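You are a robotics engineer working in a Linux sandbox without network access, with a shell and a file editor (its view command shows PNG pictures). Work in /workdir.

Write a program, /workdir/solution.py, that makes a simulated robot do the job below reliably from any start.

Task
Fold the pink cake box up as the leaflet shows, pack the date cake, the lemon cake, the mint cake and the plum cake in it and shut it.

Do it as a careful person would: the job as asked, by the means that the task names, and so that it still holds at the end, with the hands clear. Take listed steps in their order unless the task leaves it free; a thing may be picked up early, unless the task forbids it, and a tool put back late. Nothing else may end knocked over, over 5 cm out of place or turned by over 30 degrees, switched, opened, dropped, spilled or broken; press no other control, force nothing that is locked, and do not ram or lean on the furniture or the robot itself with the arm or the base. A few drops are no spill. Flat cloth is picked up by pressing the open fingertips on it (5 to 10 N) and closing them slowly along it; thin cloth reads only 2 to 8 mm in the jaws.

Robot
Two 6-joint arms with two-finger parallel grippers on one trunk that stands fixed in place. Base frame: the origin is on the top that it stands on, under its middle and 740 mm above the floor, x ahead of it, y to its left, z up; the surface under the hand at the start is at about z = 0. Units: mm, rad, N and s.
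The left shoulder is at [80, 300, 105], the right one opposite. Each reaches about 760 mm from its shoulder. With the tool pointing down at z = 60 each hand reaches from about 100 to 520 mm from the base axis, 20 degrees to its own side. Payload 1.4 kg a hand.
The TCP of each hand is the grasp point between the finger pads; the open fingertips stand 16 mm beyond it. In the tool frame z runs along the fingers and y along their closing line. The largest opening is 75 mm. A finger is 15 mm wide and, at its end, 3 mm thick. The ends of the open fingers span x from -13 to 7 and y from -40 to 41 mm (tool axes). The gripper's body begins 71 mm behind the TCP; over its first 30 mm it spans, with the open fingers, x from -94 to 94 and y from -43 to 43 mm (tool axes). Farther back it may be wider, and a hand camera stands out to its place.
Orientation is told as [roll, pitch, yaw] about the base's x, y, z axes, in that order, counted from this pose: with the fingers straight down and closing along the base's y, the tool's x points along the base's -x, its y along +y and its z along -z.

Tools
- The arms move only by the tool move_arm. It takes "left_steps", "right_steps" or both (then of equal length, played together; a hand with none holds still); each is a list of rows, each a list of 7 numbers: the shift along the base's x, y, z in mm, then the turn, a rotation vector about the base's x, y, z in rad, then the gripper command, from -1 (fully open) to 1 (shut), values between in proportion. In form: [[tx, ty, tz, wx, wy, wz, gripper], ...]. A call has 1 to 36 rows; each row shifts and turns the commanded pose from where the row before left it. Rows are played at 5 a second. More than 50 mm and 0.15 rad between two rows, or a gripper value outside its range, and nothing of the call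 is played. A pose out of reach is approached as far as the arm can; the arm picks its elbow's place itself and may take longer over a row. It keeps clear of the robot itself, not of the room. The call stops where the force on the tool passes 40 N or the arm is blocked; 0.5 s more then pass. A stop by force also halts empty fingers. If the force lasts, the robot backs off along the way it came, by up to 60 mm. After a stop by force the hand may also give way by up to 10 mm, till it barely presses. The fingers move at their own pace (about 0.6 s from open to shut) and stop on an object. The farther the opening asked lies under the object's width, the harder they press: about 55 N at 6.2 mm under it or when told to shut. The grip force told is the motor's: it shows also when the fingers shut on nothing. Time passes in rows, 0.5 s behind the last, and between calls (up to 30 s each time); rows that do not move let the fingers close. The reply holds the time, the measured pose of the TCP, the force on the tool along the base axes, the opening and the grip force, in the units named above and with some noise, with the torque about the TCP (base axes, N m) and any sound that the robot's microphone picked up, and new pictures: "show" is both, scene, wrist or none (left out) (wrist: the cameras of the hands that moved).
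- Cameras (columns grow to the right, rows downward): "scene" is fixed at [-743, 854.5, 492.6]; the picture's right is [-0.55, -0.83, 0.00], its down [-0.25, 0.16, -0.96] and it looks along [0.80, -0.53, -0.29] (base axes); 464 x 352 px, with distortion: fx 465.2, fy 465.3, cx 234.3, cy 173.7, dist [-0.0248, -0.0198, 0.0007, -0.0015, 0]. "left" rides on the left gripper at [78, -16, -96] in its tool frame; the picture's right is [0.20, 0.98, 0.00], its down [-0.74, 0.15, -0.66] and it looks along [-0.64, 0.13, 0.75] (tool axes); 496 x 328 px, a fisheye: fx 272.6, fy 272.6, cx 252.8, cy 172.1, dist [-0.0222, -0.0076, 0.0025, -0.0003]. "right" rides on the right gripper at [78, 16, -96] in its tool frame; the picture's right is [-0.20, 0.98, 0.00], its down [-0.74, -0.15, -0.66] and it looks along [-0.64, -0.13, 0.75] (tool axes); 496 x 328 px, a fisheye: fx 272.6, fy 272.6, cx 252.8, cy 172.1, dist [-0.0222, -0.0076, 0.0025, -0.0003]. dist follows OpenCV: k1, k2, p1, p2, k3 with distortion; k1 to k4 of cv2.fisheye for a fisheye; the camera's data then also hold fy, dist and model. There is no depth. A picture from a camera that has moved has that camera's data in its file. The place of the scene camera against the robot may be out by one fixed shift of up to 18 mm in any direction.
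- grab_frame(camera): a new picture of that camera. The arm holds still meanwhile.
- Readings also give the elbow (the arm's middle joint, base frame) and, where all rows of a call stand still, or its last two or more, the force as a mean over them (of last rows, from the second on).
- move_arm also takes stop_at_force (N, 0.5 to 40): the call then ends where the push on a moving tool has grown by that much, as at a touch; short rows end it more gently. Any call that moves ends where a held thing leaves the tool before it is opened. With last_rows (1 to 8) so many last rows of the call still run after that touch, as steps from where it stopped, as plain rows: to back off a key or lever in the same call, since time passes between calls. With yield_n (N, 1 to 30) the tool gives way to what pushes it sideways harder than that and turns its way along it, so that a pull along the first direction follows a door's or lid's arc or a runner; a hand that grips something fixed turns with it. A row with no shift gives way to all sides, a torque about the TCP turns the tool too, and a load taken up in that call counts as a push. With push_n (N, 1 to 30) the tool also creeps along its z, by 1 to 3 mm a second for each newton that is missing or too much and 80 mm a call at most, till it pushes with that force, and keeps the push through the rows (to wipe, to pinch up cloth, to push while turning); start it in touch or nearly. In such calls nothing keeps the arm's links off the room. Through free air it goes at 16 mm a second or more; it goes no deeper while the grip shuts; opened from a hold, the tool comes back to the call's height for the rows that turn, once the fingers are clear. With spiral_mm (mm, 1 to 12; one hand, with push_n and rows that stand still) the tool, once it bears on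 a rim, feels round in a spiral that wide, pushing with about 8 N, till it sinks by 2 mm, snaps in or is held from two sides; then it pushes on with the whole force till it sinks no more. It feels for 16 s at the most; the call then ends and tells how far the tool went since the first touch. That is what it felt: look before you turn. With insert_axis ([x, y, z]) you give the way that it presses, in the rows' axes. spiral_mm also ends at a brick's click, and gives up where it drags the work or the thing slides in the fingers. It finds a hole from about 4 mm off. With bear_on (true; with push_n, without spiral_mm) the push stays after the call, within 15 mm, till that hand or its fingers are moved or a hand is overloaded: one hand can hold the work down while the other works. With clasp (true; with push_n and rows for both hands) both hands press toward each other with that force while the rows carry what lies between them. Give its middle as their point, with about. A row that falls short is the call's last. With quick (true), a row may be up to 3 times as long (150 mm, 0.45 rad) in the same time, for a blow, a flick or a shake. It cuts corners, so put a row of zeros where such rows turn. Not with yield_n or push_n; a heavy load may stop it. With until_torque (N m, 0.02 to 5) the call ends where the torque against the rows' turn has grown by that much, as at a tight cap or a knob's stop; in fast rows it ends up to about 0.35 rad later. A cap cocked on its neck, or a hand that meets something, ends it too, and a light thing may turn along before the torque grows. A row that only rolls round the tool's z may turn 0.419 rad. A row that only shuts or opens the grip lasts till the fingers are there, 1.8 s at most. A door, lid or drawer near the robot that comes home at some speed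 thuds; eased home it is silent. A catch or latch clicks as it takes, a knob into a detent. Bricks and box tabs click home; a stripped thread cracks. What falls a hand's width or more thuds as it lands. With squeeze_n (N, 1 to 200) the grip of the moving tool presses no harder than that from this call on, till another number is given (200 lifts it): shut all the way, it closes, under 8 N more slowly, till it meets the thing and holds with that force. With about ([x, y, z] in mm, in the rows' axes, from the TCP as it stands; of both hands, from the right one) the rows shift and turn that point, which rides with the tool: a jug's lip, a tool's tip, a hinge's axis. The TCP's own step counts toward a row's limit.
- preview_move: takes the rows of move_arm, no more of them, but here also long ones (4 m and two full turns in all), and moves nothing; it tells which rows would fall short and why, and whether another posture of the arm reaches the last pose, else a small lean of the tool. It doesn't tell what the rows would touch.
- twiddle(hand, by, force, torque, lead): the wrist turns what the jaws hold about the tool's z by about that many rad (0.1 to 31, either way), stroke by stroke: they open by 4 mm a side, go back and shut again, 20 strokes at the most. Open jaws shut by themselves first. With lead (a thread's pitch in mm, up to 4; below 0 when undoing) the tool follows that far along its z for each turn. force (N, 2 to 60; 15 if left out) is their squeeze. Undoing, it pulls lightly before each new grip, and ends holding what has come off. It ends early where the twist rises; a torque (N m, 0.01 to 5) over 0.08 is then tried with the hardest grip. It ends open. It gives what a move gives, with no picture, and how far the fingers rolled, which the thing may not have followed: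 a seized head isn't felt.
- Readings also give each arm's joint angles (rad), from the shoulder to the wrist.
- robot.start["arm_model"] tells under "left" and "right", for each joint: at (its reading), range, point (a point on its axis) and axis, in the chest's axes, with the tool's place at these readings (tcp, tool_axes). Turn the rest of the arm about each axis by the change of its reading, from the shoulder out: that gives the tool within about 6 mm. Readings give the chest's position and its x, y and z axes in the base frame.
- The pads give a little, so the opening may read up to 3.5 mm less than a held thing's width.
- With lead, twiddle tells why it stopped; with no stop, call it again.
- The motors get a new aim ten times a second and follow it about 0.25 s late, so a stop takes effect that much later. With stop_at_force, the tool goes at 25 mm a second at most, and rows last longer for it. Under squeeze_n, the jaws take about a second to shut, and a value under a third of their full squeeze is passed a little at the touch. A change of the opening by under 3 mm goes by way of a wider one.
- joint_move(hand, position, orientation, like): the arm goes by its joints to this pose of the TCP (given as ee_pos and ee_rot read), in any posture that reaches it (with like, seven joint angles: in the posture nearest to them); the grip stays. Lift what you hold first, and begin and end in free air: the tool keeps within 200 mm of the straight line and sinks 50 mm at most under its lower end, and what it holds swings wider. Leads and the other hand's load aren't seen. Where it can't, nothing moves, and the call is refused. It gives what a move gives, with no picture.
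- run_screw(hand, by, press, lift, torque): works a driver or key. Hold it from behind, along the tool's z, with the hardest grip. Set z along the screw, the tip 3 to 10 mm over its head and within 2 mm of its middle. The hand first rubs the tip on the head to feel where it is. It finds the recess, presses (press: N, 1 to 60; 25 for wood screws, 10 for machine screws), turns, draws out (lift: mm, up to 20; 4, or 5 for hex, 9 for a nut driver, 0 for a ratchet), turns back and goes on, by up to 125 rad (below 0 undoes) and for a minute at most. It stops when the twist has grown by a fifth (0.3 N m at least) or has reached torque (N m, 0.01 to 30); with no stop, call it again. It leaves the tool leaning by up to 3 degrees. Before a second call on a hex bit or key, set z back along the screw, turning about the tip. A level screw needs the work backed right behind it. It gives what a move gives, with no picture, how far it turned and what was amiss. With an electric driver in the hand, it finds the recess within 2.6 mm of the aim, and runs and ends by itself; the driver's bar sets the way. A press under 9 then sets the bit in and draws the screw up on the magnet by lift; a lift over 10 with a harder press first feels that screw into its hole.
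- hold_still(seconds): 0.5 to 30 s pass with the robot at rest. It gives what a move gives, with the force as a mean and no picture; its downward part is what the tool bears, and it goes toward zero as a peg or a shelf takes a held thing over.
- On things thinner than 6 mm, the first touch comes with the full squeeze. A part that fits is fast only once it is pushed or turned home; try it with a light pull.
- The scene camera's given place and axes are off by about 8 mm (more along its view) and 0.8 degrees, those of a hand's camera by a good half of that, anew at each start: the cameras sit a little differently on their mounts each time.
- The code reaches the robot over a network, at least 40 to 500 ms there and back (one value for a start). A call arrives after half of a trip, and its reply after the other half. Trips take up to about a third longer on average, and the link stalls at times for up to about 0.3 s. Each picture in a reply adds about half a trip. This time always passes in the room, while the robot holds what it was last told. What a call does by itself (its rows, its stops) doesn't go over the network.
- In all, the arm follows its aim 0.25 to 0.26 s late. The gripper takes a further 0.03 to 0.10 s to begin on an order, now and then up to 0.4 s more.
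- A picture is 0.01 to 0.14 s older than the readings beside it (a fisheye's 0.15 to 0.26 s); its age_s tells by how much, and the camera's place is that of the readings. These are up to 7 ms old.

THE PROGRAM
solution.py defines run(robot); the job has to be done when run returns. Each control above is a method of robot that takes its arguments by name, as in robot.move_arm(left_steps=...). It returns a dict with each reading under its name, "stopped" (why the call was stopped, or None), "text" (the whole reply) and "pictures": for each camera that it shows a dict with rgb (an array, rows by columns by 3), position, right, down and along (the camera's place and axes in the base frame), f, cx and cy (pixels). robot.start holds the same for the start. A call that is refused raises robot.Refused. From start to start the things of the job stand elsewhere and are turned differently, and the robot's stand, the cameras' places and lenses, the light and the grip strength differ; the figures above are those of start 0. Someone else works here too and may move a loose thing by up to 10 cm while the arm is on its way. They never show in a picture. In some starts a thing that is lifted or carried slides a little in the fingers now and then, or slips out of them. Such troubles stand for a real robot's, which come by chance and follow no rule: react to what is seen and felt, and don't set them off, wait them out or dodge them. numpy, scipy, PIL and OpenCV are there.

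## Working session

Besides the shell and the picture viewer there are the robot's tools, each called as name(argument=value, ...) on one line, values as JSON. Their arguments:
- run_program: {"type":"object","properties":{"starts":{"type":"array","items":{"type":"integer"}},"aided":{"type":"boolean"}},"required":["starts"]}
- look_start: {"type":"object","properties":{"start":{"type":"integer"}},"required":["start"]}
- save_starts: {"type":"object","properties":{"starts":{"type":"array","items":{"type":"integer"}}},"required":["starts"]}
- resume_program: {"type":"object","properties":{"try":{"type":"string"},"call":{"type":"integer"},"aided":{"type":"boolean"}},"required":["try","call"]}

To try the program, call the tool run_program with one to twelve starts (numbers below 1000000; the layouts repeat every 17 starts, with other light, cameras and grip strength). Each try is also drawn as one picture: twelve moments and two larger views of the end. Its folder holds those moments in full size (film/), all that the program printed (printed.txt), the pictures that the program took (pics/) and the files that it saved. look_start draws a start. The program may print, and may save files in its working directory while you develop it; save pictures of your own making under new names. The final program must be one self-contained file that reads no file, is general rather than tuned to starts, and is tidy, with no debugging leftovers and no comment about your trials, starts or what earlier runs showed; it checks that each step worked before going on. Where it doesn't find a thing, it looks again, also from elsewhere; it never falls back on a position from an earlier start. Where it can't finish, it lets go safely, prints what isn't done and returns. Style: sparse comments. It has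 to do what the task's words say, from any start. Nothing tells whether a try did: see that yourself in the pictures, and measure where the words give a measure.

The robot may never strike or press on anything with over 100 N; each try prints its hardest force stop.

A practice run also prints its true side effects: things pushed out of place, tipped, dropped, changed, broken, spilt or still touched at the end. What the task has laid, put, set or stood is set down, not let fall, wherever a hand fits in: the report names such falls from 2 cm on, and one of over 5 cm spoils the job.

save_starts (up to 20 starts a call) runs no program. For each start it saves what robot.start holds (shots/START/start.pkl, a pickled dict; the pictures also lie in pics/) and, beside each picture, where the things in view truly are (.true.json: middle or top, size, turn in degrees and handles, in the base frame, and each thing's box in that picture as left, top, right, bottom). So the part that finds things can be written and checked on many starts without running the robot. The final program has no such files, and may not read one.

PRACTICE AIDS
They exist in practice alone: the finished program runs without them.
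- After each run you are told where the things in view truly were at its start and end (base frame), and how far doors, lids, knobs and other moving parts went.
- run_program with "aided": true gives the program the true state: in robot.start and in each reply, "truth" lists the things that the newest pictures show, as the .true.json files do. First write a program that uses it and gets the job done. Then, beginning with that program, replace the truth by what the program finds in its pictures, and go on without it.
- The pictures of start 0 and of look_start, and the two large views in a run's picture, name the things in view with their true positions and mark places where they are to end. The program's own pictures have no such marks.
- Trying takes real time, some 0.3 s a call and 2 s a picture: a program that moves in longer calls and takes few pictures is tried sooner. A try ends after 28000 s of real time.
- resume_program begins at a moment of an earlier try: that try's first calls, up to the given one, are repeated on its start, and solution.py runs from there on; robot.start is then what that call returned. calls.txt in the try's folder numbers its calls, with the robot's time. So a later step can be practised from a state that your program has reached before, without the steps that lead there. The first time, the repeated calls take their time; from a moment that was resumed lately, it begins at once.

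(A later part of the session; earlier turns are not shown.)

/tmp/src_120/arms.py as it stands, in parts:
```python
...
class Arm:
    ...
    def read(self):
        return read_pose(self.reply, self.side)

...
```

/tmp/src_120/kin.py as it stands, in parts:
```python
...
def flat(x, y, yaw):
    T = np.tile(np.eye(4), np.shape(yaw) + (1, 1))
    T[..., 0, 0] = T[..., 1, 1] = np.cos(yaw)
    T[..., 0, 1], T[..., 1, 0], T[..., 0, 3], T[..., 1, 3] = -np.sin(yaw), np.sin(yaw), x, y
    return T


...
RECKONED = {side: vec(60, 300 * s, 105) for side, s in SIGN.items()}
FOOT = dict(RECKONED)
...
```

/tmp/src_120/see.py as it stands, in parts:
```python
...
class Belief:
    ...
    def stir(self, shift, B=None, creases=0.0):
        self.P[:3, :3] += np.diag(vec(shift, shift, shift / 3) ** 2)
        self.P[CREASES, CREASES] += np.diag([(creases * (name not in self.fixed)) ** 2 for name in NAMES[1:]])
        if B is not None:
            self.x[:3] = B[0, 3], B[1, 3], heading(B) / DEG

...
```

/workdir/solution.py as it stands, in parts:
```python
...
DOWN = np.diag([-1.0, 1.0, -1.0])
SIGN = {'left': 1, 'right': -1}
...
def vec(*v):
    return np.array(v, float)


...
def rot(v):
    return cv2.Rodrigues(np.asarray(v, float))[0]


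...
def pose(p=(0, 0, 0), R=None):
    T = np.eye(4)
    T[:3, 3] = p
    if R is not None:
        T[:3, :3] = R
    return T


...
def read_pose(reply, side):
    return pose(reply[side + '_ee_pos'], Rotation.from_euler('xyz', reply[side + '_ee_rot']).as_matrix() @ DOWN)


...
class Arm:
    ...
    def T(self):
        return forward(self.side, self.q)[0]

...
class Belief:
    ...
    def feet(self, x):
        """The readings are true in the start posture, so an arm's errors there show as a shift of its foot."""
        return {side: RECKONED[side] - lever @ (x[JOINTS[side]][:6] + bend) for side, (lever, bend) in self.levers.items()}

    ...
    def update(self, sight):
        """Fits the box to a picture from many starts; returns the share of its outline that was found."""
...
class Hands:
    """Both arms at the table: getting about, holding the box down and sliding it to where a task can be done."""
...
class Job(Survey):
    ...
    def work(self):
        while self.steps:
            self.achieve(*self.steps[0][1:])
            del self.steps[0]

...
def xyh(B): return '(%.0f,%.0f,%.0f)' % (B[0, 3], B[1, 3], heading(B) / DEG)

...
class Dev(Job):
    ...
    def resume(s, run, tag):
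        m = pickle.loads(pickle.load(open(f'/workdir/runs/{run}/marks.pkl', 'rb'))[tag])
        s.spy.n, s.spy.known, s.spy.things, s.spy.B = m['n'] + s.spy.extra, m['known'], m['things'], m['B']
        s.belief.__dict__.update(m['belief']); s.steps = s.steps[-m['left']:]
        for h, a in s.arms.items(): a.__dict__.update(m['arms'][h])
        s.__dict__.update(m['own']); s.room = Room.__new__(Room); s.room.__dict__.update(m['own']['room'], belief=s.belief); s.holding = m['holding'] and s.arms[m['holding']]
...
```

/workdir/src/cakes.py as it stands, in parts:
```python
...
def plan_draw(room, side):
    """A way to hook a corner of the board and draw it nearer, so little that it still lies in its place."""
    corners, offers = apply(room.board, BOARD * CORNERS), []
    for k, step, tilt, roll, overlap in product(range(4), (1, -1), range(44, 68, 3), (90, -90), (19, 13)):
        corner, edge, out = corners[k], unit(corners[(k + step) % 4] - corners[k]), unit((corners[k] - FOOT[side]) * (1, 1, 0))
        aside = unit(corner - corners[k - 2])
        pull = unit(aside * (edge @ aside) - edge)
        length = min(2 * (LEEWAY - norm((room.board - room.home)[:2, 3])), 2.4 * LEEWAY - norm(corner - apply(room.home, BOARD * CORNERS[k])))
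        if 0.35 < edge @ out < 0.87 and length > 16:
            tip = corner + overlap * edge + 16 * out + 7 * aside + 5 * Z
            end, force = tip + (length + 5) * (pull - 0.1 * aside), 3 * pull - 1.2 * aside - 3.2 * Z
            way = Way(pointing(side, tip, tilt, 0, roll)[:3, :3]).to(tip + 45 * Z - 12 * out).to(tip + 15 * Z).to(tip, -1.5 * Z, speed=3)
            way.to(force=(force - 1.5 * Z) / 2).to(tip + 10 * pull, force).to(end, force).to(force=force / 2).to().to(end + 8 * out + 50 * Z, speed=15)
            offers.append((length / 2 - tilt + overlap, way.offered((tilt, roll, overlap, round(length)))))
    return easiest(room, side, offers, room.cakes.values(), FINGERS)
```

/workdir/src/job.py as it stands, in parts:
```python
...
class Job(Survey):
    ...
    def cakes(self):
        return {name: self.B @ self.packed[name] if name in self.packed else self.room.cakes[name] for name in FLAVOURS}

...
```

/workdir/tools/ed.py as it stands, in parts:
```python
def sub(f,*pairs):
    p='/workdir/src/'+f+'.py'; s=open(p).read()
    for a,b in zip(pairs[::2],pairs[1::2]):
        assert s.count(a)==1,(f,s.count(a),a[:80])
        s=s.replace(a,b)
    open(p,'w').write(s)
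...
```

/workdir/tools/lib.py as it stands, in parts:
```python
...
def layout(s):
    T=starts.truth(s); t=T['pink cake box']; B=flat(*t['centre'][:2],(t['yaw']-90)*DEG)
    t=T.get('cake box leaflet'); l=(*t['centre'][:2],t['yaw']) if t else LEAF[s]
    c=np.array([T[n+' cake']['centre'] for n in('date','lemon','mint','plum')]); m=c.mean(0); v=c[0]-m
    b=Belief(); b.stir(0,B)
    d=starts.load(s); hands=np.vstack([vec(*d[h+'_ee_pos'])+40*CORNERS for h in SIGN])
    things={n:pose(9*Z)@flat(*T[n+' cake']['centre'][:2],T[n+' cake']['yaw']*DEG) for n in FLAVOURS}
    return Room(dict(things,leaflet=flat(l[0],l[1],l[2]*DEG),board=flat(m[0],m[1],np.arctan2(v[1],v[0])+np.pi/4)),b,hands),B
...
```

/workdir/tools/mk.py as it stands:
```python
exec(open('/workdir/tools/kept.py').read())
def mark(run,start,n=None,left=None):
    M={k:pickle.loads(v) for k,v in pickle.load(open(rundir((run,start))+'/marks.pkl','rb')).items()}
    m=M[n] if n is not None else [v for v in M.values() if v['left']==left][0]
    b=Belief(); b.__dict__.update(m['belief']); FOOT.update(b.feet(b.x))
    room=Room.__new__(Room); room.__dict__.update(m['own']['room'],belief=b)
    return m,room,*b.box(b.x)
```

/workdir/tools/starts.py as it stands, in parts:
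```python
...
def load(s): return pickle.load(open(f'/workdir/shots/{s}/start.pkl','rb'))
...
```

```bash
cd /workdir && python3 - <<'E'
exec(open('tools/ed.py').read())
sub('cakes',"if 0.35 < edge @ out < 0.87 and length > 16:","if pull @ out < -0.85 and edge @ out < 0.87 and length > 16:")
E
tools/b.sh t2; python3 - <<'E'
exec(open('tools/mk.py').read())
for dx in (-30,-20,-10,0,10):
    FOOT['left']=RECKONED['left']+dx*X
    for gone in ((),('lemon','date')):
        room,B=layout(16); room.belief.stir(0,flat(300,150,0.3))
        for n in gone: del room.cakes[n]
        t=time.time(); w=plan_draw(room,'left'); print(dx,gone,w and (w.style,w.points[2]['p'].round(),w.points[-2]['p'].round()),round(time.time()-t,1))
room,B=layout(15); print(plan_draw(room,'left'))
E
sed -n 75,224p src/plan.py
```

```text
-30 () ((59, 90, 19, 76), array([771., 233.,   5.]), array([689., 235.,   5.])) 0.0
-30 ('lemon', 'date') ((59, 90, 19, 76), array([771., 233.,   5.]), array([689., 235.,   5.])) 0.0
-20 () ((56, 90, 19, 76), array([771., 233.,   5.]), array([689., 235.,   5.])) 0.0
-20 ('lemon', 'date') ((56, 90, 19, 76), array([771., 233.,   5.]), array([689., 235.,   5.])) 0.0
-10 () ((53, 90, 19, 76), array([771., 233.,   5.]), array([689., 235.,   5.])) 0.0
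-10 ('lemon', 'date') ((53, 90, 19, 76), array([771., 233.,   5.]), array([689., 235.,   5.])) 0.0
0 () ((50, 90, 19, 76), array([771., 233.,   5.]), array([689., 235.,   5.])) 0.0
0 ('lemon', 'date') ((50, 90, 19, 76), array([771., 233.,   5.]), array([689., 235.,   5.])) 0.0
10 () ((47, 90, 19, 76), array([771., 233.,   5.]), array([689., 235.,   5.])) 0.0
10 ('lemon', 'date') ((47, 90, 19, 76), array([771., 233.,   5.]), array([689., 235.,   5.])) 0.0
None
    """The best way in which an arm lends a hand beside the other arm's spheres."""
    margin, P = ease(room, side, B @ np.array([way.poses() for way in task.helpers]), 45, 0 * Z)
    ok = margin > 0
    margin[ok] = np.minimum(margin[ok], between_arms(P[ok, :, None, 0], other[:, 0]).min((-1, -2)) + 5)
    best = np.argmax(np.minimum(margin, ENOUGH) - np.array([way.cost for way in task.helpers]) + 100 * (margin > 0))
    return margin[best], task.helpers[best]


def options(room, B, task):
    """For each place of the box, the scores of all (side, way) pairs."""
    clear = task.room_at(room, B) + 8
    scores = np.full((len(B), 2, len(task.ways)), -np.inf)
    for i, side in enumerate(SIGN):
        limit = clear
        if task.spots is not None:
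            far = norm((apply(B, task.spots) - FOOT[OTHER[side]])[..., :2])
            limit = np.minimum(clear, np.minimum(610 - far, far - 140).max(-1))
        ok = (limit > 0) & (side in task.sides)
        for k, way in enumerate(task.ways):
            scores[ok, i, k] = np.minimum(np.minimum(way_ease(room, side, B[ok], way)[0], limit[ok]), ENOUGH) - way.cost
    return scores


class Plan:
    def __init__(self, score=-np.inf, B=None, side=None, way=None, hold=None):
        self.score, self.B, self.side, self.way, self.hold = score, B, side, way, hold


def plan_at(room, B, task, scores=None, floor=-10.0, tries=8):
    scores = options(room, B[None], task)[0] if scores is None else scores
    best = Plan()
    for index in np.argsort(-scores, None)[:tries]:
        score, side, way = scores.flat[index], list(SIGN)[index // len(task.ways)], task.ways[index % len(task.ways)]
        if score <= max(best.score, floor, -way.cost):
            continue
        hold = None
        if task.spots is not None:
            margin, hold = (best_help if task.helpers else best_hold)(room, OTHER[side], B, task, way_ease(room, side, B[None], way)[1][0])
            score = min(score, margin - way.cost) if margin > 0 else -np.inf
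        if score > best.score:
            best = Plan(score, B, side, way, hold)
    return best


def places_near(B, rng, turning, n=6000):
    """Other places for the box, the nearest first, and the effort to get there."""
    shift = rng.normal(size=(n, 3)) * (1, 1, 0.006 * turning) * rng.uniform(15, 130, (n, 1))
    effort = norm(shift[:, :2]) + 200 * np.abs(shift[:, 2])
    shift, pivot = shift[np.argsort(effort)], pose(-80 * X)
    return B @ pivot @ flat(*shift.T) @ inv(pivot), np.sort(effort)


def plan_elsewhere(room, B, task, rng, angles):
    places, effort = places_near(B, rng, max(angles['side+'], angles['side-']) > 55)
    ok = task.room_at(room, places) > 0
    places, toll = places[ok], effort[ok] / 25
    best, worth = Plan(), -np.inf
    for i in range(0, len(places), 120):
        if worth > ENOUGH - 3 - toll[i] - i / 40:
            break
        scores = options(room, places[i:i + 120], task)
        hopes = scores.max((1, 2)) - toll[i:i + 120]
        for k in np.argsort(-hopes)[:5]:
            if hopes[k] > worth and plan_slide(room, B, places[i + k], angles).way:
                plan = plan_at(room, places[i + k], task, scores[k], worth + toll[i + k], 3)
                if plan.score - toll[i + k] > worth:
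                    best, worth = plan, plan.score - toll[i + k]
    return best


def slide_path(B0, B1, spot):
    a, b, turn = apply(B0, spot), apply(B1, spot), wrap(heading(B1) - heading(B0))
    s = np.linspace(0, 1, int(norm(b - a) / 25 + abs(turn) / 0.12) + 2)
    return flat(*(a + s[:, None] * (b - a)).T[:2], heading(B0) + s * turn) @ pose(-spot * (1, 1, 0))


DRAG = 10.0


def drag_holds(B, side, angles):
    """Tool poses in the box's frame from which it can be slid: jaws on a raised side, or else fingertips on a flat panel."""
    grips = [pose(crease(name, along)[:3, 3] + (33 if angles['back'] > 15 else 27) * Z, crease(name)[:3, :3] @ lean(t, flip, pitch)) @ pose(-TIP)
             for name in ('side+', 'side-') if angles[name] > 55
             for along, (t, pitch), flip in product((0, -35, 35), ((4, 0), (4, -20), (4, 20), (4, -38)), (0, 1))]
    if grips:
        return np.array(grips), True
    spots = apply(B, [(x, y, CARD) for x in (40, 0, -40, -180, -216, -255) for y in (0, 35, -35)])
    return inv(B) @ np.concatenate([pointing(side, spots, tilt) for tilt in (14, 27, 0)]), False


def plan_slide(room, B0, B1, angles):
    """An arm and its way to slide the box from one place to another."""
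    path, best, wide = slide_path(B0, B1, -40 * X), Plan(), 34 if angles['back'] > 15 else 50
    clear = room.for_box(path, rim_points(angles))
    if clear.min() < min(clear[0], 4) - 2:
        return best
    for side in SIGN:
        local, gripped = drag_holds(path[len(path) // 2], side, angles)
        T = np.concatenate([path @ local[:, None], pose(60 * Z) @ path[[0, -1]] @ local[:, None]], 1)
        margin, P = ease(room, side, T, wide, -DRAG * Z * (not gripped))
        others = [name for name in raised_panels(angles) if not (gripped and ('side' in name or 'ear' in name and angles[name] < 20))]
        margin = np.minimum(margin, (from_panels(apply(inv(B0), P[:, 0, 0]), angles, others) - RADII).min(-1) + 4)
        scores = np.minimum(margin, ENOUGH) - 10 * (1 + local[:, 2, 2])
        k = scores.argmax()
        if margin[k] > 3 and scores[k] > best.score:
            tips = T[k, :-2, :3, 3] + T[k, :-2, :3, :3] @ TIP
            way = Way(T[k, 0, :3, :3], wide).to(tips[0] + 60 * Z).to(tips[0] + 15 * Z)
            if gripped:
                way.to(tips[0], speed=10).to(opening=12).to(opening=3, shut=True).to().to()
                for tip, R in zip(tips, T[k, :, :3, :3]):
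                    way.to(tip + 2 * Z, R=R, speed=12)
                way.to(tips[-1]).to().to(opening=wide, shut=False).to()
            else:
                pull = 0.6 * DRAG * unit(tips[-1] - tips[0])
                way.to(tips[0], -DRAG * Z, speed=6)
                for tip, R in zip(tips[1:], T[k, 1:, :3, :3]):
                    way.to(tip, pull - DRAG * Z, R=R, speed=12)
                way.to(force=pull - DRAG * Z).to(force=-DRAG * Z).to()
            best = Plan(scores[k], B1, side, way.to(tips[-1] + 60 * Z, speed=30))
    return best


def find_route(gaps, start, goal, rng):
    """Postures that lead from start to goal in straight joint moves, as clear of things as can be."""
    def judge(routes):
        s = np.linspace(0, 1, 11)[:, None]
        q = routes[:, :-1, None] + s * (routes[:, 1:, None] - routes[:, :-1, None])
        q = q.reshape(len(routes), -1, 6)
        away = [norm((q - end) * JOINT_SWEEP)[..., None] for end in (start, goal)]
        need = np.minimum(np.minimum(ends[0] + 0.12 * away[0], ends[1] + 0.12 * away[1]) - 3, ENOUGH)
        return np.maximum(need - gaps(q), 0).max((1, 2)), norm(np.diff(routes, axis=1) * JOINT_SWEEP).sum(-1)

    ends = gaps(np.array([start, goal]))
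    best = np.linspace(start, goal, 5)
    lack = judge(best[None])[0][0]
    if lack <= 0:
        return best[[0, -1]], 0
    for spread in 0.25, 0.6, 0.9, 0.4, 0.25, 0.15, 0.08, 0.05:
        noise = rng.normal(size=(70, 5, 6)) * rng.uniform(0, 1, (70, 5, 1)) + rng.normal(size=(70, 1, 6))
        noise[0] = noise[:, 0] = noise[:, -1] = 0
        routes = best + noise * spread * rng.uniform(0.2, 1, (70, 1, 1)) * (0.5, 0.8, 0.8, 0.8, 0.4, 0.5)
        routes[:, 1:-1] = np.clip(routes[:, 1:-1], ROUTE_LO, ROUTE_HI)
        lacks, lengths = judge(routes)
        k = np.argmin(60 * lacks + lengths)
        best, lack = routes[k], lacks[k]
    return best, lack


JOINT_SWEEP = vec(350, 350, 350, 220, 160, 70)
ROUTE_LO, ROUTE_HI = vec(-2.4, -0.9, 0.55, -0.6, 0.6, -2.0), vec(2.4, 1.6, 2.9, 1.5, 2.55, 2.0)
```

```bash
cd /workdir && cat > tools/fake.py <<'E'
"""dry run on an ideal robot: fake(run,start,left) -> Dev whose looks believe what was expected"""
import pickle,copy
exec(compile(open('/workdir/solution.py').read(),'solution.py','exec'))
class Fake:
    class Refused(Exception): pass
    def __init__(s,start): s.start=start; s.r=dict(start); s.T={h:read_pose(start,h) for h in SIGN}
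    def move_arm(s,**kw):
        for h in SIGN:
            for row in kw.get(h+'_steps',[]):
                s.T[h]=pose(s.T[h][:3,3]+row[:3],rot(vec(*row[3:6]))@s.T[h][:3,:3]); s.r[h+'_opening']=(1-row[6])*37.5; s.r['time']+=0.2
            s.r[h+'_ee_pos']=list(s.T[h][:3,3]); s.r[h+'_ee_rot']=list(Rotation.from_matrix(s.T[h][:3,:3]@DOWN.T).as_euler('xyz'))
        s.r=dict(s.r,stopped=None,text='',pictures={}); return s.r
    def hold_still(s,seconds): s.r['time']+=seconds; return s.move_arm()
    def grab_frame(s,camera): return dict(text='',pictures=s.pics,stopped=None)
def fake(run,start,left):
    name='%03d_start%d'%(run,start); M=pickle.load(open(f'/workdir/runs/{name}/marks.pkl','rb'))
    tag=[k for k,v in M.items() if pickle.loads(v)['left']==left][0]
    L=pickle.load(open(f'/workdir/runs/{name}/log.pkl','rb')); e=[e for e in L if e['n']<=tag and 'left_ee_pos' in e][-1]
    f=Fake({k:v for k,v in e.items() if k not in('n','call','kw')}); f.pics=pickle.load(open('/workdir/shots/1/start.pkl','rb'))['pictures']
    d=Dev(f); d.resume(name,tag); FOOT.update(d.belief.feet(d.belief.x))
    f.T={h:d.arms[h].command for h in SIGN}
    Hands.see=lambda s,arm,*n: False
    return d
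E
python3 - <<'E'
exec(open('tools/fake.py').read())
for s in (14,0,1,2,7,8,9,11,12):
    d=fake(120,s,1); t=time.time()
    print('##',s,xyh(d.B))
    try: d.work()
    except Exception: print(traceback.format_exc()[-900:])
    print(time.time()-t)
E
```

```text
## 14 (382,130,36)
  plan logged 0s (382,130,36) right 0 (40, 15) 90 18 (33, 0, -45)
   #356 
   #357 
   #358 
   #359 
   #360 
   #361 ins (384,132,36) back 44? lid 13? tuck 77? miss [-3.  6. -8.] F [1. 1. 1.] o36
   #362 
   #363 
   #364 ins (384,132,36) back 44? lid 13? tuck 77? miss [-4.  5.  1.] F [1. 1. 1.] o54
   #365 
   #366 
   #367 
   #368 
   #369 
   #370 
   #371 
   #372 
   #373 
   #374 
   #375 
   #376 
   #377 
   #378 
   #379 
   #380 
  TROUBLE #380 the flap does not stay in ['shut']
   #381 
   #382 
   #383 
   #384 
  plan logged 0s (382,130,36) right 0 (65, 20) 90 25 (33, 0, -45)
   #385 
   #386 
   #387 
   #388 
   #389 
   #390 
   #391 
   #392 
   #393 
   #394 
   #395 
   #396 
   #397 
   #398 
   #399 
   #400 
   #401 
   #402 
   #403 
  TROUBLE #403 the flap does not stay in ['shut']
   #404 
   #405 
   #406 
   #407 
  plan logged 0s (382,130,36) right 0 (65, 20) 90 25 (33, 0, -45)
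   #408 
   #409 
   #410 
   #411 
   #412 
   #413 
   #414 
   #415 
   #416 
   #417 
   #418 
   #419 
   #420 
   #421 
   #422 
   #423 
   #424 
   #425 
   #426 
  TROUBLE #426 the flap does not stay in ['shut']
   #427 
   #428 
   #429 
   #430 
  plan logged 0s (382,130,36) right 30 (65, 20) -90 24 (33, 0, -30)
   #431 
   #432 
   #433 
   #434 
   #435 
   #436 
   #437 
   #438 
   #439 
   #440 
   #441 
   #442 
   #443 
   #444 
   #445 
   #446 
   #447 
   #448 
   #449 
  TROUBLE #449 the flap does not stay in ['shut']
   #450 
   #451 
   #452 
   #453 
  plan logged 0s (382,130,36) right 0 (65, 20) -90 24 (33, 0, -30)
   #454 
   #455 
   #456 
   #457 
   #458 
   #459 
   #460 
   #461 
   #462 
   #463 
   #464 
   #465 
   #466 
   #467 
   #468 
   #469 
   #470 
   #471 
   #472 
  TROUBLE #472 the flap does not stay in ['shut']
   #473 
   #474 
   #475 
   #476 
  plan logged 0s (382,130,36) right 0 (40, 15) -90 25 (33, 0, -30)
   #477 
   #478 
   #479 
   #480 
   #481 
   #482 
   #483 
   #484 
   #485 
   #486 
   #487 
   #488 
   #489 
   #490 
   #491 
   #492 
   #493 
   #494 
   #495 
  TROUBLE #495 the flap does not stay in ['shut']
   #496 
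   #497 
   #498 
   #499 
  plan logged 0s (382,130,36) right 0 (70, 45) 90 24 (33, 0, -30)
   #500 
   #501 
   #502 
   #503 
   #504 
   #505 
   #506 
   #507 
   #508 
   #509 
   #510 
   #511 
   #512 
   #513 
   #514 
   #515 
   #516 
   #517 
   #518 
  TROUBLE #518 the flap does not stay in ['shut']
   #519 
   #520 
   #521 
   #522 
Traceback (most recent call last):
  File "<stdin>", line 5, in <module>
  File "solution.py", line 1990, in work
    self.achieve(*self.steps[0][1:])
    ~~~~~~~~~~~~^^^^^^^^^^^^^^^^^^^^
  File "solution.py", line 2448, in achieve
    Job.achieve(s, logged, name)
    ~~~~~~~~~~~^^^^^^^^^^^^^^^^^
  File "solution.py", line 2000, in achieve
    if step(self, name):
       ~~~~^^^^^^^^^^^^
  File "solution.py", line 2444, in logged
    if s.L.reply['time'] > s.limit or s.rounds > 6: raise RuntimeError('dev limit')
                                                    ^^^^^^^^^^^^^^^^^^^^^^^^^^^^^^^
RuntimeError: dev limit

4.376410007476807
## 0 (406,29,-19)
   #575 
   #576 
  slide (406,29,-19) -> (384,68,-51)
  plan logged 19s (384,68,-51) left 0 (40, 15) 90 4 (44, 1, -30)
   #577 
   #578 
   #579 
   #580 
   #581 
   #582 ins (407,27,-19) back 42? lid 11? tuck 63? miss [ -1. -14. -17.] F [ 1. -1. -0.] o44
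   #583 
   #584 
   #585 ins (407,27,-19) back 42? lid 11? tuck 63? miss [ 1. -5. -3.] F [ 1. -1. -0.] o61
   #586 
   #587 
   #588 
   #589 
   #590 
   #591 
   #592 
   #593 
   #594 
   #595 
   #596 
   #597 
   #598 
   #599 
   #600 
   #601 
  TROUBLE #601 the flap does not stay in ['shut']
   #602 
   #603 
   #604 
   #605 
  plan logged 7s (384,68,-51) left 0 (70, 45) 0 8 (44, 1, -30)
   #606 
   #607 
   #608 
   #609 
   #610 
   #611 
   #612 
   #613 
   #614 
   #615 
   #616 
   #617 
   #618 
   #619 
   #620 
   #621 
   #622 
   #623 
   #624 
   #625 
  TROUBLE #625 the flap does not stay in ['shut']
   #626 
   #627 
   #628 
   #629 
  plan logged 7s (384,68,-51) left 0 (40, 15) 90 7 (44, 1, -30)
   #630 
   #631 
   #632 
   #633 
   #634 
   #635 
   #636 
   #637 
   #638 
   #639 
   #640 
   #641 
   #642 
   #643 
   #644 
   #645 
   #646 
   #647 
   #648 
   #649 
   #650 
  TROUBLE #650 the flap does not stay in ['shut']
   #651 
   #652 
   #653 
   #654 
Traceback (most recent call last):
  File "<stdin>", line 5, in <module>
  File "solution.py", line 1990, in work
    self.achieve(*self.steps[0][1:])
    ~~~~~~~~~~~~^^^^^^^^^^^^^^^^^^^^
  File "solution.py", line 2448, in achieve
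    Job.achieve(s, logged, name)
    ~~~~~~~~~~~^^^^^^^^^^^^^^^^^
  File "solution.py", line 2000, in achieve
    if step(self, name):
       ~~~~^^^^^^^^^^^^
  File "solution.py", line 2444, in logged
    if s.L.reply['time'] > s.limit or s.rounds > 6: raise RuntimeError('dev limit')
                                                    ^^^^^^^^^^^^^^^^^^^^^^^^^^^^^^^
RuntimeError: dev limit

40.20037508010864
## 1 (423,72,30)
   #437 
   #438 
  slide (423,72,30) -> (417,79,27)
  plan logged 3s (417,79,27) right 0 (40, 15) 90 24 (33, 0, -45)
   #439 
   #440 
   #441 
   #442 
   #443 
   #444 ins (422,74,30) back 41? lid 8? tuck 75? miss [  4.  11. -11.] F [ 1. -1.  1.] o39
   #445 
   #446 
   #447 ins (422,74,30) back 41? lid 8? tuck 75? miss [ 3. 10.  3.] F [ 1. -1.  1.] o54
   #448 
   #449 
   #450 
   #451 
   #452 
   #453 
   #454 
   #455 
   #456 
   #457 
   #458 
   #459 
   #460 
   #461 
   #462 
   #463 
  TROUBLE #463 the flap does not stay in ['shut']
   #464 
   #465 
   #466 
   #467 
  plan logged 0s (417,79,27) right 0 (70, 45) 90 24 (33, 0, -45)
   #468 
   #469 
   #470 
   #471 
   #472 
   #473 
   #474 
   #475 
   #476 
   #477 
   #478 
   #479 
   #480 
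   #481 
   #482 
   #483 
   #484 
   #485 
   #486 
  TROUBLE #486 the flap does not stay in ['shut']
   #487 
   #488 
   #489 
   #490 
  plan logged 0s (417,79,27) right 0 (70, 45) 90 23 (33, 0, -45)
   #491 
   #492 
   #493 
   #494 
   #495 
   #496 
   #497 
   #498 
   #499 
   #500 
   #501 
   #502 
   #503 
   #504 
   #505 
   #506 
   #507 
   #508 
   #509 
  TROUBLE #509 the flap does not stay in ['shut']
   #510 
   #511 
   #512 
   #513 
  plan logged 0s (417,79,27) right 0 (70, 45) 90 23 (33, 0, -45)
   #514 
   #515 
   #516 
   #517 
   #518 
   #519 
   #520 
   #521 
   #522 
   #523 
   #524 
   #525 
   #526 
   #527 
   #528 
   #529 
   #530 
   #531 
   #532 
  TROUBLE #532 the flap does not stay in ['shut']
   #533 
   #534 
   #535 
   #536 
  plan logged 0s (417,79,27) right 0 (65, 20) -90 24 (33, 0, -45)
   #537 
   #538 
   #539 
   #540 
   #541 
   #542 
   #543 
   #544 
   #545 
   #546 
   #547 
   #548 
   #549 
   #550 
   #551 
   #552 
   #553 
   #554 
   #555 
  TROUBLE #555 the flap does not stay in ['shut']
   #556 
   #557 
   #558 
   #559 
  plan logged 0s (417,79,27) right 0 (65, 20) 90 23 (33, 0, -45)
   #560 
   #561 
   #562 
   #563 
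   #564 
   #565 
   #566 
   #567 
   #568 
   #569 
   #570 
   #571 
   #572 
   #573 
   #574 
   #575 
   #576 
   #577 
   #578 
  TROUBLE #578 the flap does not stay in ['shut']
   #579 
   #580 
   #581 
   #582 
Traceback (most recent call last):
  File "<stdin>", line 5, in <module>
  File "solution.py", line 1990, in work
    self.achieve(*self.steps[0][1:])
    ~~~~~~~~~~~~^^^^^^^^^^^^^^^^^^^^
  File "solution.py", line 2448, in achieve
    Job.achieve(s, logged, name)
    ~~~~~~~~~~~^^^^^^^^^^^^^^^^^
  File "solution.py", line 2000, in achieve
    if step(self, name):
       ~~~~^^^^^^^^^^^^
  File "solution.py", line 2444, in logged
    if s.L.reply['time'] > s.limit or s.rounds > 6: raise RuntimeError('dev limit')
                                                    ^^^^^^^^^^^^^^^^^^^^^^^^^^^^^^^
RuntimeError: dev limit

5.0290422439575195
## 2 (385,128,9)
   #485 
   #486 
  slide (385,128,9) -> (401,121,14)
  plan logged 5s (401,121,14) right 30 (40, 15) 90 12 (44, 0, -45)
   #487 
   #488 
   #489 
   #490 
   #491 
   #492 
   #493 ins (384,130,9) back 32? lid 16? tuck 78? miss [  1.   1. -12.] F [-1. -0.  0.] o44
   #494 
   #495 
   #496 ins (384,130,9) back 32? lid 16? tuck 78? miss [-0.  1. -1.] F [-1. -0.  0.] o61
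   #497 
   #498 
   #499 
   #500 
   #501 
   #502 
   #503 
   #504 
   #505 
   #506 
   #507 
   #508 
   #509 
   #510 
   #511 
   #512 
  TROUBLE #512 the flap does not stay in ['shut']
   #513 
   #514 
   #515 
   #516 
  plan logged 0s (401,121,14) right 0 (70, 45) 0 24 (44, 0, -45)
   #517 
   #518 
   #519 
   #520 
   #521 
   #522 
   #523 
   #524 
   #525 
   #526 
   #527 
   #528 
   #529 
   #530 
   #531 
   #532 
   #533 
   #534 
   #535 
  TROUBLE #535 the flap does not stay in ['shut']
   #536 
   #537 
   #538 
   #539 
  plan logged 0s (401,121,14) right 0 (70, 45) 0 24 (44, 0, -45)
   #540 
   #541 
   #542 
   #543 
   #544 
   #545 
   #546 
   #547 
   #548 
   #549 
   #550 
   #551 
   #552 
   #553 
   #554 
   #555 
   #556 
   #557 
   #558 
  TROUBLE #558 the flap does not stay in ['shut']
   #559 
   #560 
   #561 
   #562 
  plan logged 0s (401,121,14) right 30 (70, 45) 0 23 (44, 0, -45)
   #563 
   #564 
   #565 
   #566 
   #567 
   #568 
   #569 
   #570 
   #571 
   #572 
   #573 
   #574 
   #575 
   #576 
   #577 
   #578 
   #579 
   #580 
   #581 
  TROUBLE #581 the flap does not stay in ['shut']
   #582 
   #583 
   #584 
   #585 
  plan logged 0s (401,121,14) right 30 (65, 20) -90 23 (44, 0, -45)
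   #586 
   #587 
   #588 
   #589 
   #590 
   #591 
   #592 
   #593 
   #594 
   #595 
   #596 
   #597 
   #598 
   #599 
   #600 
   #601 
   #602 
   #603 
   #604 
  TROUBLE #604 the flap does not stay in ['shut']
   #605 
   #606 
   #607 
   #608 
Traceback (most recent call last):
  File "<stdin>", line 5, in <module>
  File "solution.py", line 1990, in work
    self.achieve(*self.steps[0][1:])
    ~~~~~~~~~~~~^^^^^^^^^^^^^^^^^^^^
  File "solution.py", line 2448, in achieve
    Job.achieve(s, logged, name)
    ~~~~~~~~~~~^^^^^^^^^^^^^^^^^
  File "solution.py", line 2000, in achieve
    if step(self, name):
       ~~~~^^^^^^^^^^^^
  File "solution.py", line 2444, in logged
    if s.L.reply['time'] > s.limit or s.rounds > 6: raise RuntimeError('dev limit')
                                                    ^^^^^^^^^^^^^^^^^^^^^^^^^^^^^^^
RuntimeError: dev limit

9.085588455200195
## 7 (382,33,17)
  plan logged 0s (382,33,17) right 0 (40, 15) 90 22 (44, 0, -45)
   #445 
   #446 
   #447 
   #448 
   #449 
   #450 
   #451 ins (379,33,17) back 44? lid 12? tuck 75? miss [ -1.   1. -12.] F [ 3. -1.  1.] o44
   #452 
   #453 
   #454 ins (379,33,17) back 44? lid 12? tuck 75? miss [-1. -1.  0.] F [ 3. -1.  1.] o61
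   #455 
   #456 
   #457 
   #458 
   #459 
   #460 
   #461 
   #462 
   #463 
   #464 
   #465 
   #466 
   #467 
   #468 
   #469 
   #470 
  TROUBLE #470 the flap does not stay in ['shut']
   #471 
   #472 
   #473 
   #474 
  plan logged 0s (382,33,17) right 0 (70, 45) 0 25 (33, 0, -45)
   #475 
   #476 
   #477 
   #478 
   #479 
   #480 
   #481 
   #482 
   #483 
   #484 
   #485 
   #486 
   #487 
   #488 
   #489 
   #490 
   #491 
   #492 
   #493 
  TROUBLE #493 the flap does not stay in ['shut']
   #494 
   #495 
   #496 
   #497 
  plan logged 0s (382,33,17) right 0 (70, 45) 0 25 (33, 0, -45)
   #498 
   #499 
   #500 
   #501 
   #502 
   #503 
   #504 
   #505 
   #506 
   #507 
   #508 
   #509 
   #510 
   #511 
   #512 
   #513 
   #514 
   #515 
   #516 
  TROUBLE #516 the flap does not stay in ['shut']
   #517 
   #518 
   #519 
   #520 
  plan logged 0s (382,33,17) right 30 (70, 45) 90 24 (33, 0, -45)
   #521 
   #522 
   #523 
   #524 
   #525 
   #526 
   #527 
   #528 
   #529 
   #530 
   #531 
   #532 
   #533 
   #534 
   #535 
   #536 
   #537 
   #538 
   #539 
  TROUBLE #539 the flap does not stay in ['shut']
   #540 
   #541 
   #542 
   #543 
  plan logged 0s (382,33,17) right 0 (70, 45) 0 25 (33, 0, -45)
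   #544 
   #545 
   #546 
   #547 
   #548 
   #549 
   #550 
   #551 
   #552 
   #553 
   #554 
   #555 
   #556 
   #557 
   #558 
   #559 
   #560 
   #561 
   #562 
  TROUBLE #562 the flap does not stay in ['shut']
   #563 
   #564 
   #565 
   #566 
Traceback (most recent call last):
  File "<stdin>", line 5, in <module>
  File "solution.py", line 1990, in work
    self.achieve(*self.steps[0][1:])
    ~~~~~~~~~~~~^^^^^^^^^^^^^^^^^^^^
  File "solution.py", line 2448, in achieve
    Job.achieve(s, logged, name)
    ~~~~~~~~~~~^^^^^^^^^^^^^^^^^
  File "solution.py", line 2000, in achieve
    if step(self, name):
       ~~~~^^^^^^^^^^^^
  File "solution.py", line 2444, in logged
    if s.L.reply['time'] > s.limit or s.rounds > 6: raise RuntimeError('dev limit')
                                                    ^^^^^^^^^^^^^^^^^^^^^^^^^^^^^^^
RuntimeError: dev limit

5.603240489959717
## 8 (353,117,48)
   #488 
   #489 
  slide (353,117,48) -> (346,112,53)
  plan logged 5s (346,112,53) right -30 (40, 15) 90 20 (25, 0, -30)
   #490 
   #491 
   #492 
   #493 
   #494 
   #495 ins (353,116,47) back 42? lid 10? tuck 90? miss [ 5.  8. -7.] F [ 0. -1.  0.] o31
   #496 
   #497 
   #498 ins (353,116,47) back 42? lid 10? tuck 90? miss [-1.  7.  1.] F [ 0. -1.  0.] o47
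   #499 
   #500 
   #501 
   #502 
   #503 
   #504 
   #505 
   #506 
   #507 
   #508 
   #509 
   #510 
   #511 
   #512 
   #513 
   #514 
  TROUBLE #514 the flap does not stay in ['shut']
   #515 
   #516 
   #517 
   #518 
  plan logged 0s (346,112,53) right 0 (65, 20) 90 25 (33, 0, -15)
   #519 
   #520 
   #521 
   #522 
   #523 
   #524 
   #525 
   #526 
   #527 
   #528 
   #529 
   #530 
   #531 
   #532 
   #533 
   #534 
   #535 
   #536 
   #537 
  TROUBLE #537 the flap does not stay in ['shut']
   #538 
   #539 
   #540 
   #541 
  plan logged 0s (346,112,53) right 0 (40, 15) -90 25 (33, 0, -15)
   #542 
   #543 
   #544 
   #545 
   #546 
   #547 
   #548 
   #549 
   #550 
   #551 
   #552 
   #553 
   #554 
   #555 
   #556 
   #557 
   #558 
   #559 
   #560 
  TROUBLE #560 the flap does not stay in ['shut']
   #561 
   #562 
   #563 
   #564 
  plan logged 0s (346,112,53) right 0 (70, 45) -90 25 (33, 0, -15)
   #565 
   #566 
   #567 
   #568 
   #569 
   #570 
   #571 
   #572 
   #573 
   #574 
   #575 
   #576 
   #577 
   #578 
   #579 
   #580 
   #581 
   #582 
   #583 
  TROUBLE #583 the flap does not stay in ['shut']
   #584 
   #585 
   #586 
   #587 
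Traceback (most recent call last):
  File "<stdin>", line 5, in <module>
  File "solution.py", line 1990, in work
    self.achieve(*self.steps[0][1:])
    ~~~~~~~~~~~~^^^^^^^^^^^^^^^^^^^^
  File "solution.py", line 2448, in achieve
    Job.achieve(s, logged, name)
    ~~~~~~~~~~~^^^^^^^^^^^^^^^^^
  File "solution.py", line 2000, in achieve
    if step(self, name):
       ~~~~^^^^^^^^^^^^
  File "solution.py", line 2444, in logged
    if s.L.reply['time'] > s.limit or s.rounds > 6: raise RuntimeError('dev limit')
                                                    ^^^^^^^^^^^^^^^^^^^^^^^^^^^^^^^
RuntimeError: dev limit

7.034183502197266
## 9 (374,86,28)
  plan logged 0s (374,86,28) right 0 (40, 15) 90 17 (33, 0, -45)
   #563 
   #564 
   #565 
   #566 
   #567 
   #568 ins (375,84,28) back 43? lid 10? tuck 79? miss [ 2. 11. -9.] F [ 2. -3.  2.] o36
   #569 
   #570 
   #571 ins (375,84,28) back 43? lid 10? tuck 79? miss [ 2. 10.  2.] F [ 2. -3.  2.] o54
   #572 
   #573 
   #574 
   #575 
   #576 
   #577 
   #578 
   #579 
   #580 
   #581 
   #582 
   #583 
   #584 
   #585 
   #586 
   #587 
  TROUBLE #587 the flap does not stay in ['shut']
   #588 
   #589 
   #590 
   #591 
  plan logged 0s (374,86,28) right 0 (40, 15) 90 17 (33, 0, -45)
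   #592 
   #593 
   #594 
   #595 
   #596 
   #597 
   #598 
   #599 
   #600 
   #601 
   #602 
   #603 
   #604 
   #605 
   #606 
   #607 
   #608 
   #609 
   #610 
  TROUBLE #610 the flap does not stay in ['shut']
   #611 
   #612 
   #613 
   #614 
  plan logged 0s (374,86,28) right 0 (65, 20) 90 17 (33, 0, -45)
   #615 
   #616 
   #617 
   #618 
   #619 
   #620 
   #621 
   #622 
   #623 
   #624 
   #625 
   #626 
   #627 
   #628 
   #629 
   #630 
   #631 
   #632 
   #633 
  TROUBLE #633 the flap does not stay in ['shut']
   #634 
   #635 
   #636 
   #637 
Traceback (most recent call last):
  File "<stdin>", line 5, in <module>
  File "solution.py", line 1990, in work
    self.achieve(*self.steps[0][1:])
    ~~~~~~~~~~~~^^^^^^^^^^^^^^^^^^^^
  File "solution.py", line 2448, in achieve
    Job.achieve(s, logged, name)
    ~~~~~~~~~~~^^^^^^^^^^^^^^^^^
  File "solution.py", line 2000, in achieve
    if step(self, name):
       ~~~~^^^^^^^^^^^^
  File "solution.py", line 2444, in logged
    if s.L.reply['time'] > s.limit or s.rounds > 6: raise RuntimeError('dev limit')
                                                    ^^^^^^^^^^^^^^^^^^^^^^^^^^^^^^^
RuntimeError: dev limit

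1.5770816802978516
## 11 (417,65,24)
  plan logged 0s (417,65,24) right 0 (40, 15) 90 25 (33, 0, -45)
   #427 
   #428 
   #429 
   #430 
   #431 
   #432 
   #433 ins (417,66,23) back 43? lid 11? tuck 66? miss [  1.   0. -13.] F [ 3. -2.  2.] o39
   #434 
   #435 
   #436 ins (417,66,23) back 43? lid 11? tuck 66? miss [-0. -1. -0.] F [ 3. -2.  2.] o54
   #437 
   #438 
   #439 
   #440 
   #441 
   #442 
   #443 
   #444 
   #445 
   #446 
   #447 
   #448 
   #449 
   #450 
   #451 
   #452 
  TROUBLE #452 the flap does not stay in ['shut']
   #453 
   #454 
   #455 
   #456 
  plan logged 0s (417,65,24) right 0 (40, 15) 90 25 (33, 0, -45)
   #457 
   #458 
   #459 
   #460 
   #461 
   #462 
   #463 
   #464 
   #465 
   #466 
   #467 
   #468 
   #469 
   #470 
   #471 
   #472 
   #473 
   #474 
   #475 
  TROUBLE #475 the flap does not stay in ['shut']
   #476 
   #477 
   #478 
   #479 
  plan logged 0s (417,65,24) right 0 (70, 45) 0 24 (33, 0, -45)
   #480 
   #481 
   #482 
   #483 
   #484 
   #485 
   #486 
   #487 
   #488 
   #489 
   #490 
   #491 
   #492 
   #493 
   #494 
   #495 
   #496 
   #497 
   #498 
  TROUBLE #498 the flap does not stay in ['shut']
   #499 
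   #500 
   #501 
   #502 
  plan logged 0s (417,65,24) right 0 (40, 15) -90 24 (33, 0, -45)
   #503 
   #504 
   #505 
   #506 
   #507 
   #508 
   #509 
   #510 
   #511 
   #512 
   #513 
   #514 
   #515 
   #516 
   #517 
   #518 
   #519 
   #520 
   #521 
  TROUBLE #521 the flap does not stay in ['shut']
   #522 
   #523 
   #524 
   #525 
  plan logged 0s (417,65,24) right 0 (40, 15) 90 24 (33, 0, -45)
   #526 
   #527 
   #528 
   #529 
   #530 
   #531 
   #532 
   #533 
   #534 
   #535 
   #536 
   #537 
   #538 
   #539 
   #540 
   #541 
   #542 
   #543 
   #544 
  TROUBLE #544 the flap does not stay in ['shut']
   #545 
   #546 
   #547 
   #548 
  plan logged 0s (417,65,24) right 0 (70, 45) -90 24 (33, 0, -45)
   #549 
   #550 
   #551 
   #552 
   #553 
   #554 
   #555 
   #556 
   #557 
   #558 
   #559 
   #560 
   #561 
   #562 
   #563 
   #564 
   #565 
   #566 
   #567 
  TROUBLE #567 the flap does not stay in ['shut']
   #568 
   #569 
   #570 
   #571 
Traceback (most recent call last):
  File "<stdin>", line 5, in <module>
  File "solution.py", line 1990, in work
    self.achieve(*self.steps[0][1:])
    ~~~~~~~~~~~~^^^^^^^^^^^^^^^^^^^^
  File "solution.py", line 2448, in achieve
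    Job.achieve(s, logged, name)
    ~~~~~~~~~~~^^^^^^^^^^^^^^^^^
  File "solution.py", line 2000, in achieve
    if step(self, name):
       ~~~~^^^^^^^^^^^^
  File "solution.py", line 2444, in logged
    if s.L.reply['time'] > s.limit or s.rounds > 6: raise RuntimeError('dev limit')
                                                    ^^^^^^^^^^^^^^^^^^^^^^^^^^^^^^^
RuntimeError: dev limit

2.8106677532196045
## 12 (261,122,74)
  plan logged 7s (261,122,74) right 30 (40, 15) 0 3 (25, 0, -15)
   #433 
   #434 
   #435 
   #436 
   #437 
   #438 ins (260,125,74) back 42? lid 11? tuck 71? miss [ 3.  2. -9.] F [-0. -4.  2.] o31
   #439 
   #440 
   #441 ins (260,125,74) back 42? lid 11? tuck 71? miss [ 0. -4.  4.] F [-0. -4.  2.] o47
   #442 
   #443 
   #444 
   #445 
   #446 
   #447 
   #448 
   #449 
   #450 
   #451 
   #452 
   #453 
   #454 
   #455 
   #456 
   #457 
  TROUBLE #457 the flap does not stay in ['shut']
   #458 
   #459 
   #460 
   #461 
  plan logged 0s (261,122,74) right 0 (65, 20) 90 25 (33, 0, -15)
   #462 
   #463 
   #464 
   #465 
   #466 
   #467 
   #468 
   #469 
   #470 
   #471 
   #472 
   #473 
   #474 
   #475 
   #476 
   #477 
   #478 
   #479 
   #480 
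  TROUBLE #480 the flap does not stay in ['shut']
   #481 
   #482 
   #483 
   #484 
  plan logged 0s (261,122,74) right 0 (70, 45) 0 25 (33, 0, -15)
   #485 
   #486 
   #487 
   #488 
   #489 
   #490 
   #491 
   #492 
   #493 
   #494 
   #495 
   #496 
   #497 
   #498 
   #499 
   #500 
   #501 
   #502 
   #503 
  TROUBLE #503 the flap does not stay in ['shut']
   #504 
   #505 
   #506 
   #507 
  plan logged 0s (261,122,74) right 0 (65, 20) 90 25 (33, 0, -15)
   #508 
   #509 
   #510 
   #511 
   #512 
   #513 
   #514 
   #515 
   #516 
   #517 
   #518 
   #519 
   #520 
   #521 
   #522 
   #523 
   #524 
   #525 
   #526 
  TROUBLE #526 the flap does not stay in ['shut']
   #527 
   #528 
   #529 
   #530 
  plan logged 0s (261,122,74) right 30 (40, 15) -90 24 (25, 0, -15)
   #531 
   #532 
   #533 
   #534 
   #535 
   #536 
   #537 
   #538 
   #539 
   #540 
   #541 
   #542 
   #543 
   #544 
   #545 
   #546 
   #547 
   #548 
   #549 
  TROUBLE #549 the flap does not stay in ['shut']
   #550 
   #551 
   #552 
   #553 
Traceback (most recent call last):
  File "<stdin>", line 5, in <module>
  File "solution.py", line 1990, in work
    self.achieve(*self.steps[0][1:])
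    ~~~~~~~~~~~~^^^^^^^^^^^^^^^^^^^^
  File "solution.py", line 2448, in achieve
    Job.achieve(s, logged, name)
    ~~~~~~~~~~~^^^^^^^^^^^^^^^^^
  File "solution.py", line 2000, in achieve
    if step(self, name):
       ~~~~^^^^^^^^^^^^
  File "solution.py", line 2444, in logged
    if s.L.reply['time'] > s.limit or s.rounds > 6: raise RuntimeError('dev limit')
                                                    ^^^^^^^^^^^^^^^^^^^^^^^^^^^^^^^
RuntimeError: dev limit

9.29125452041626
```

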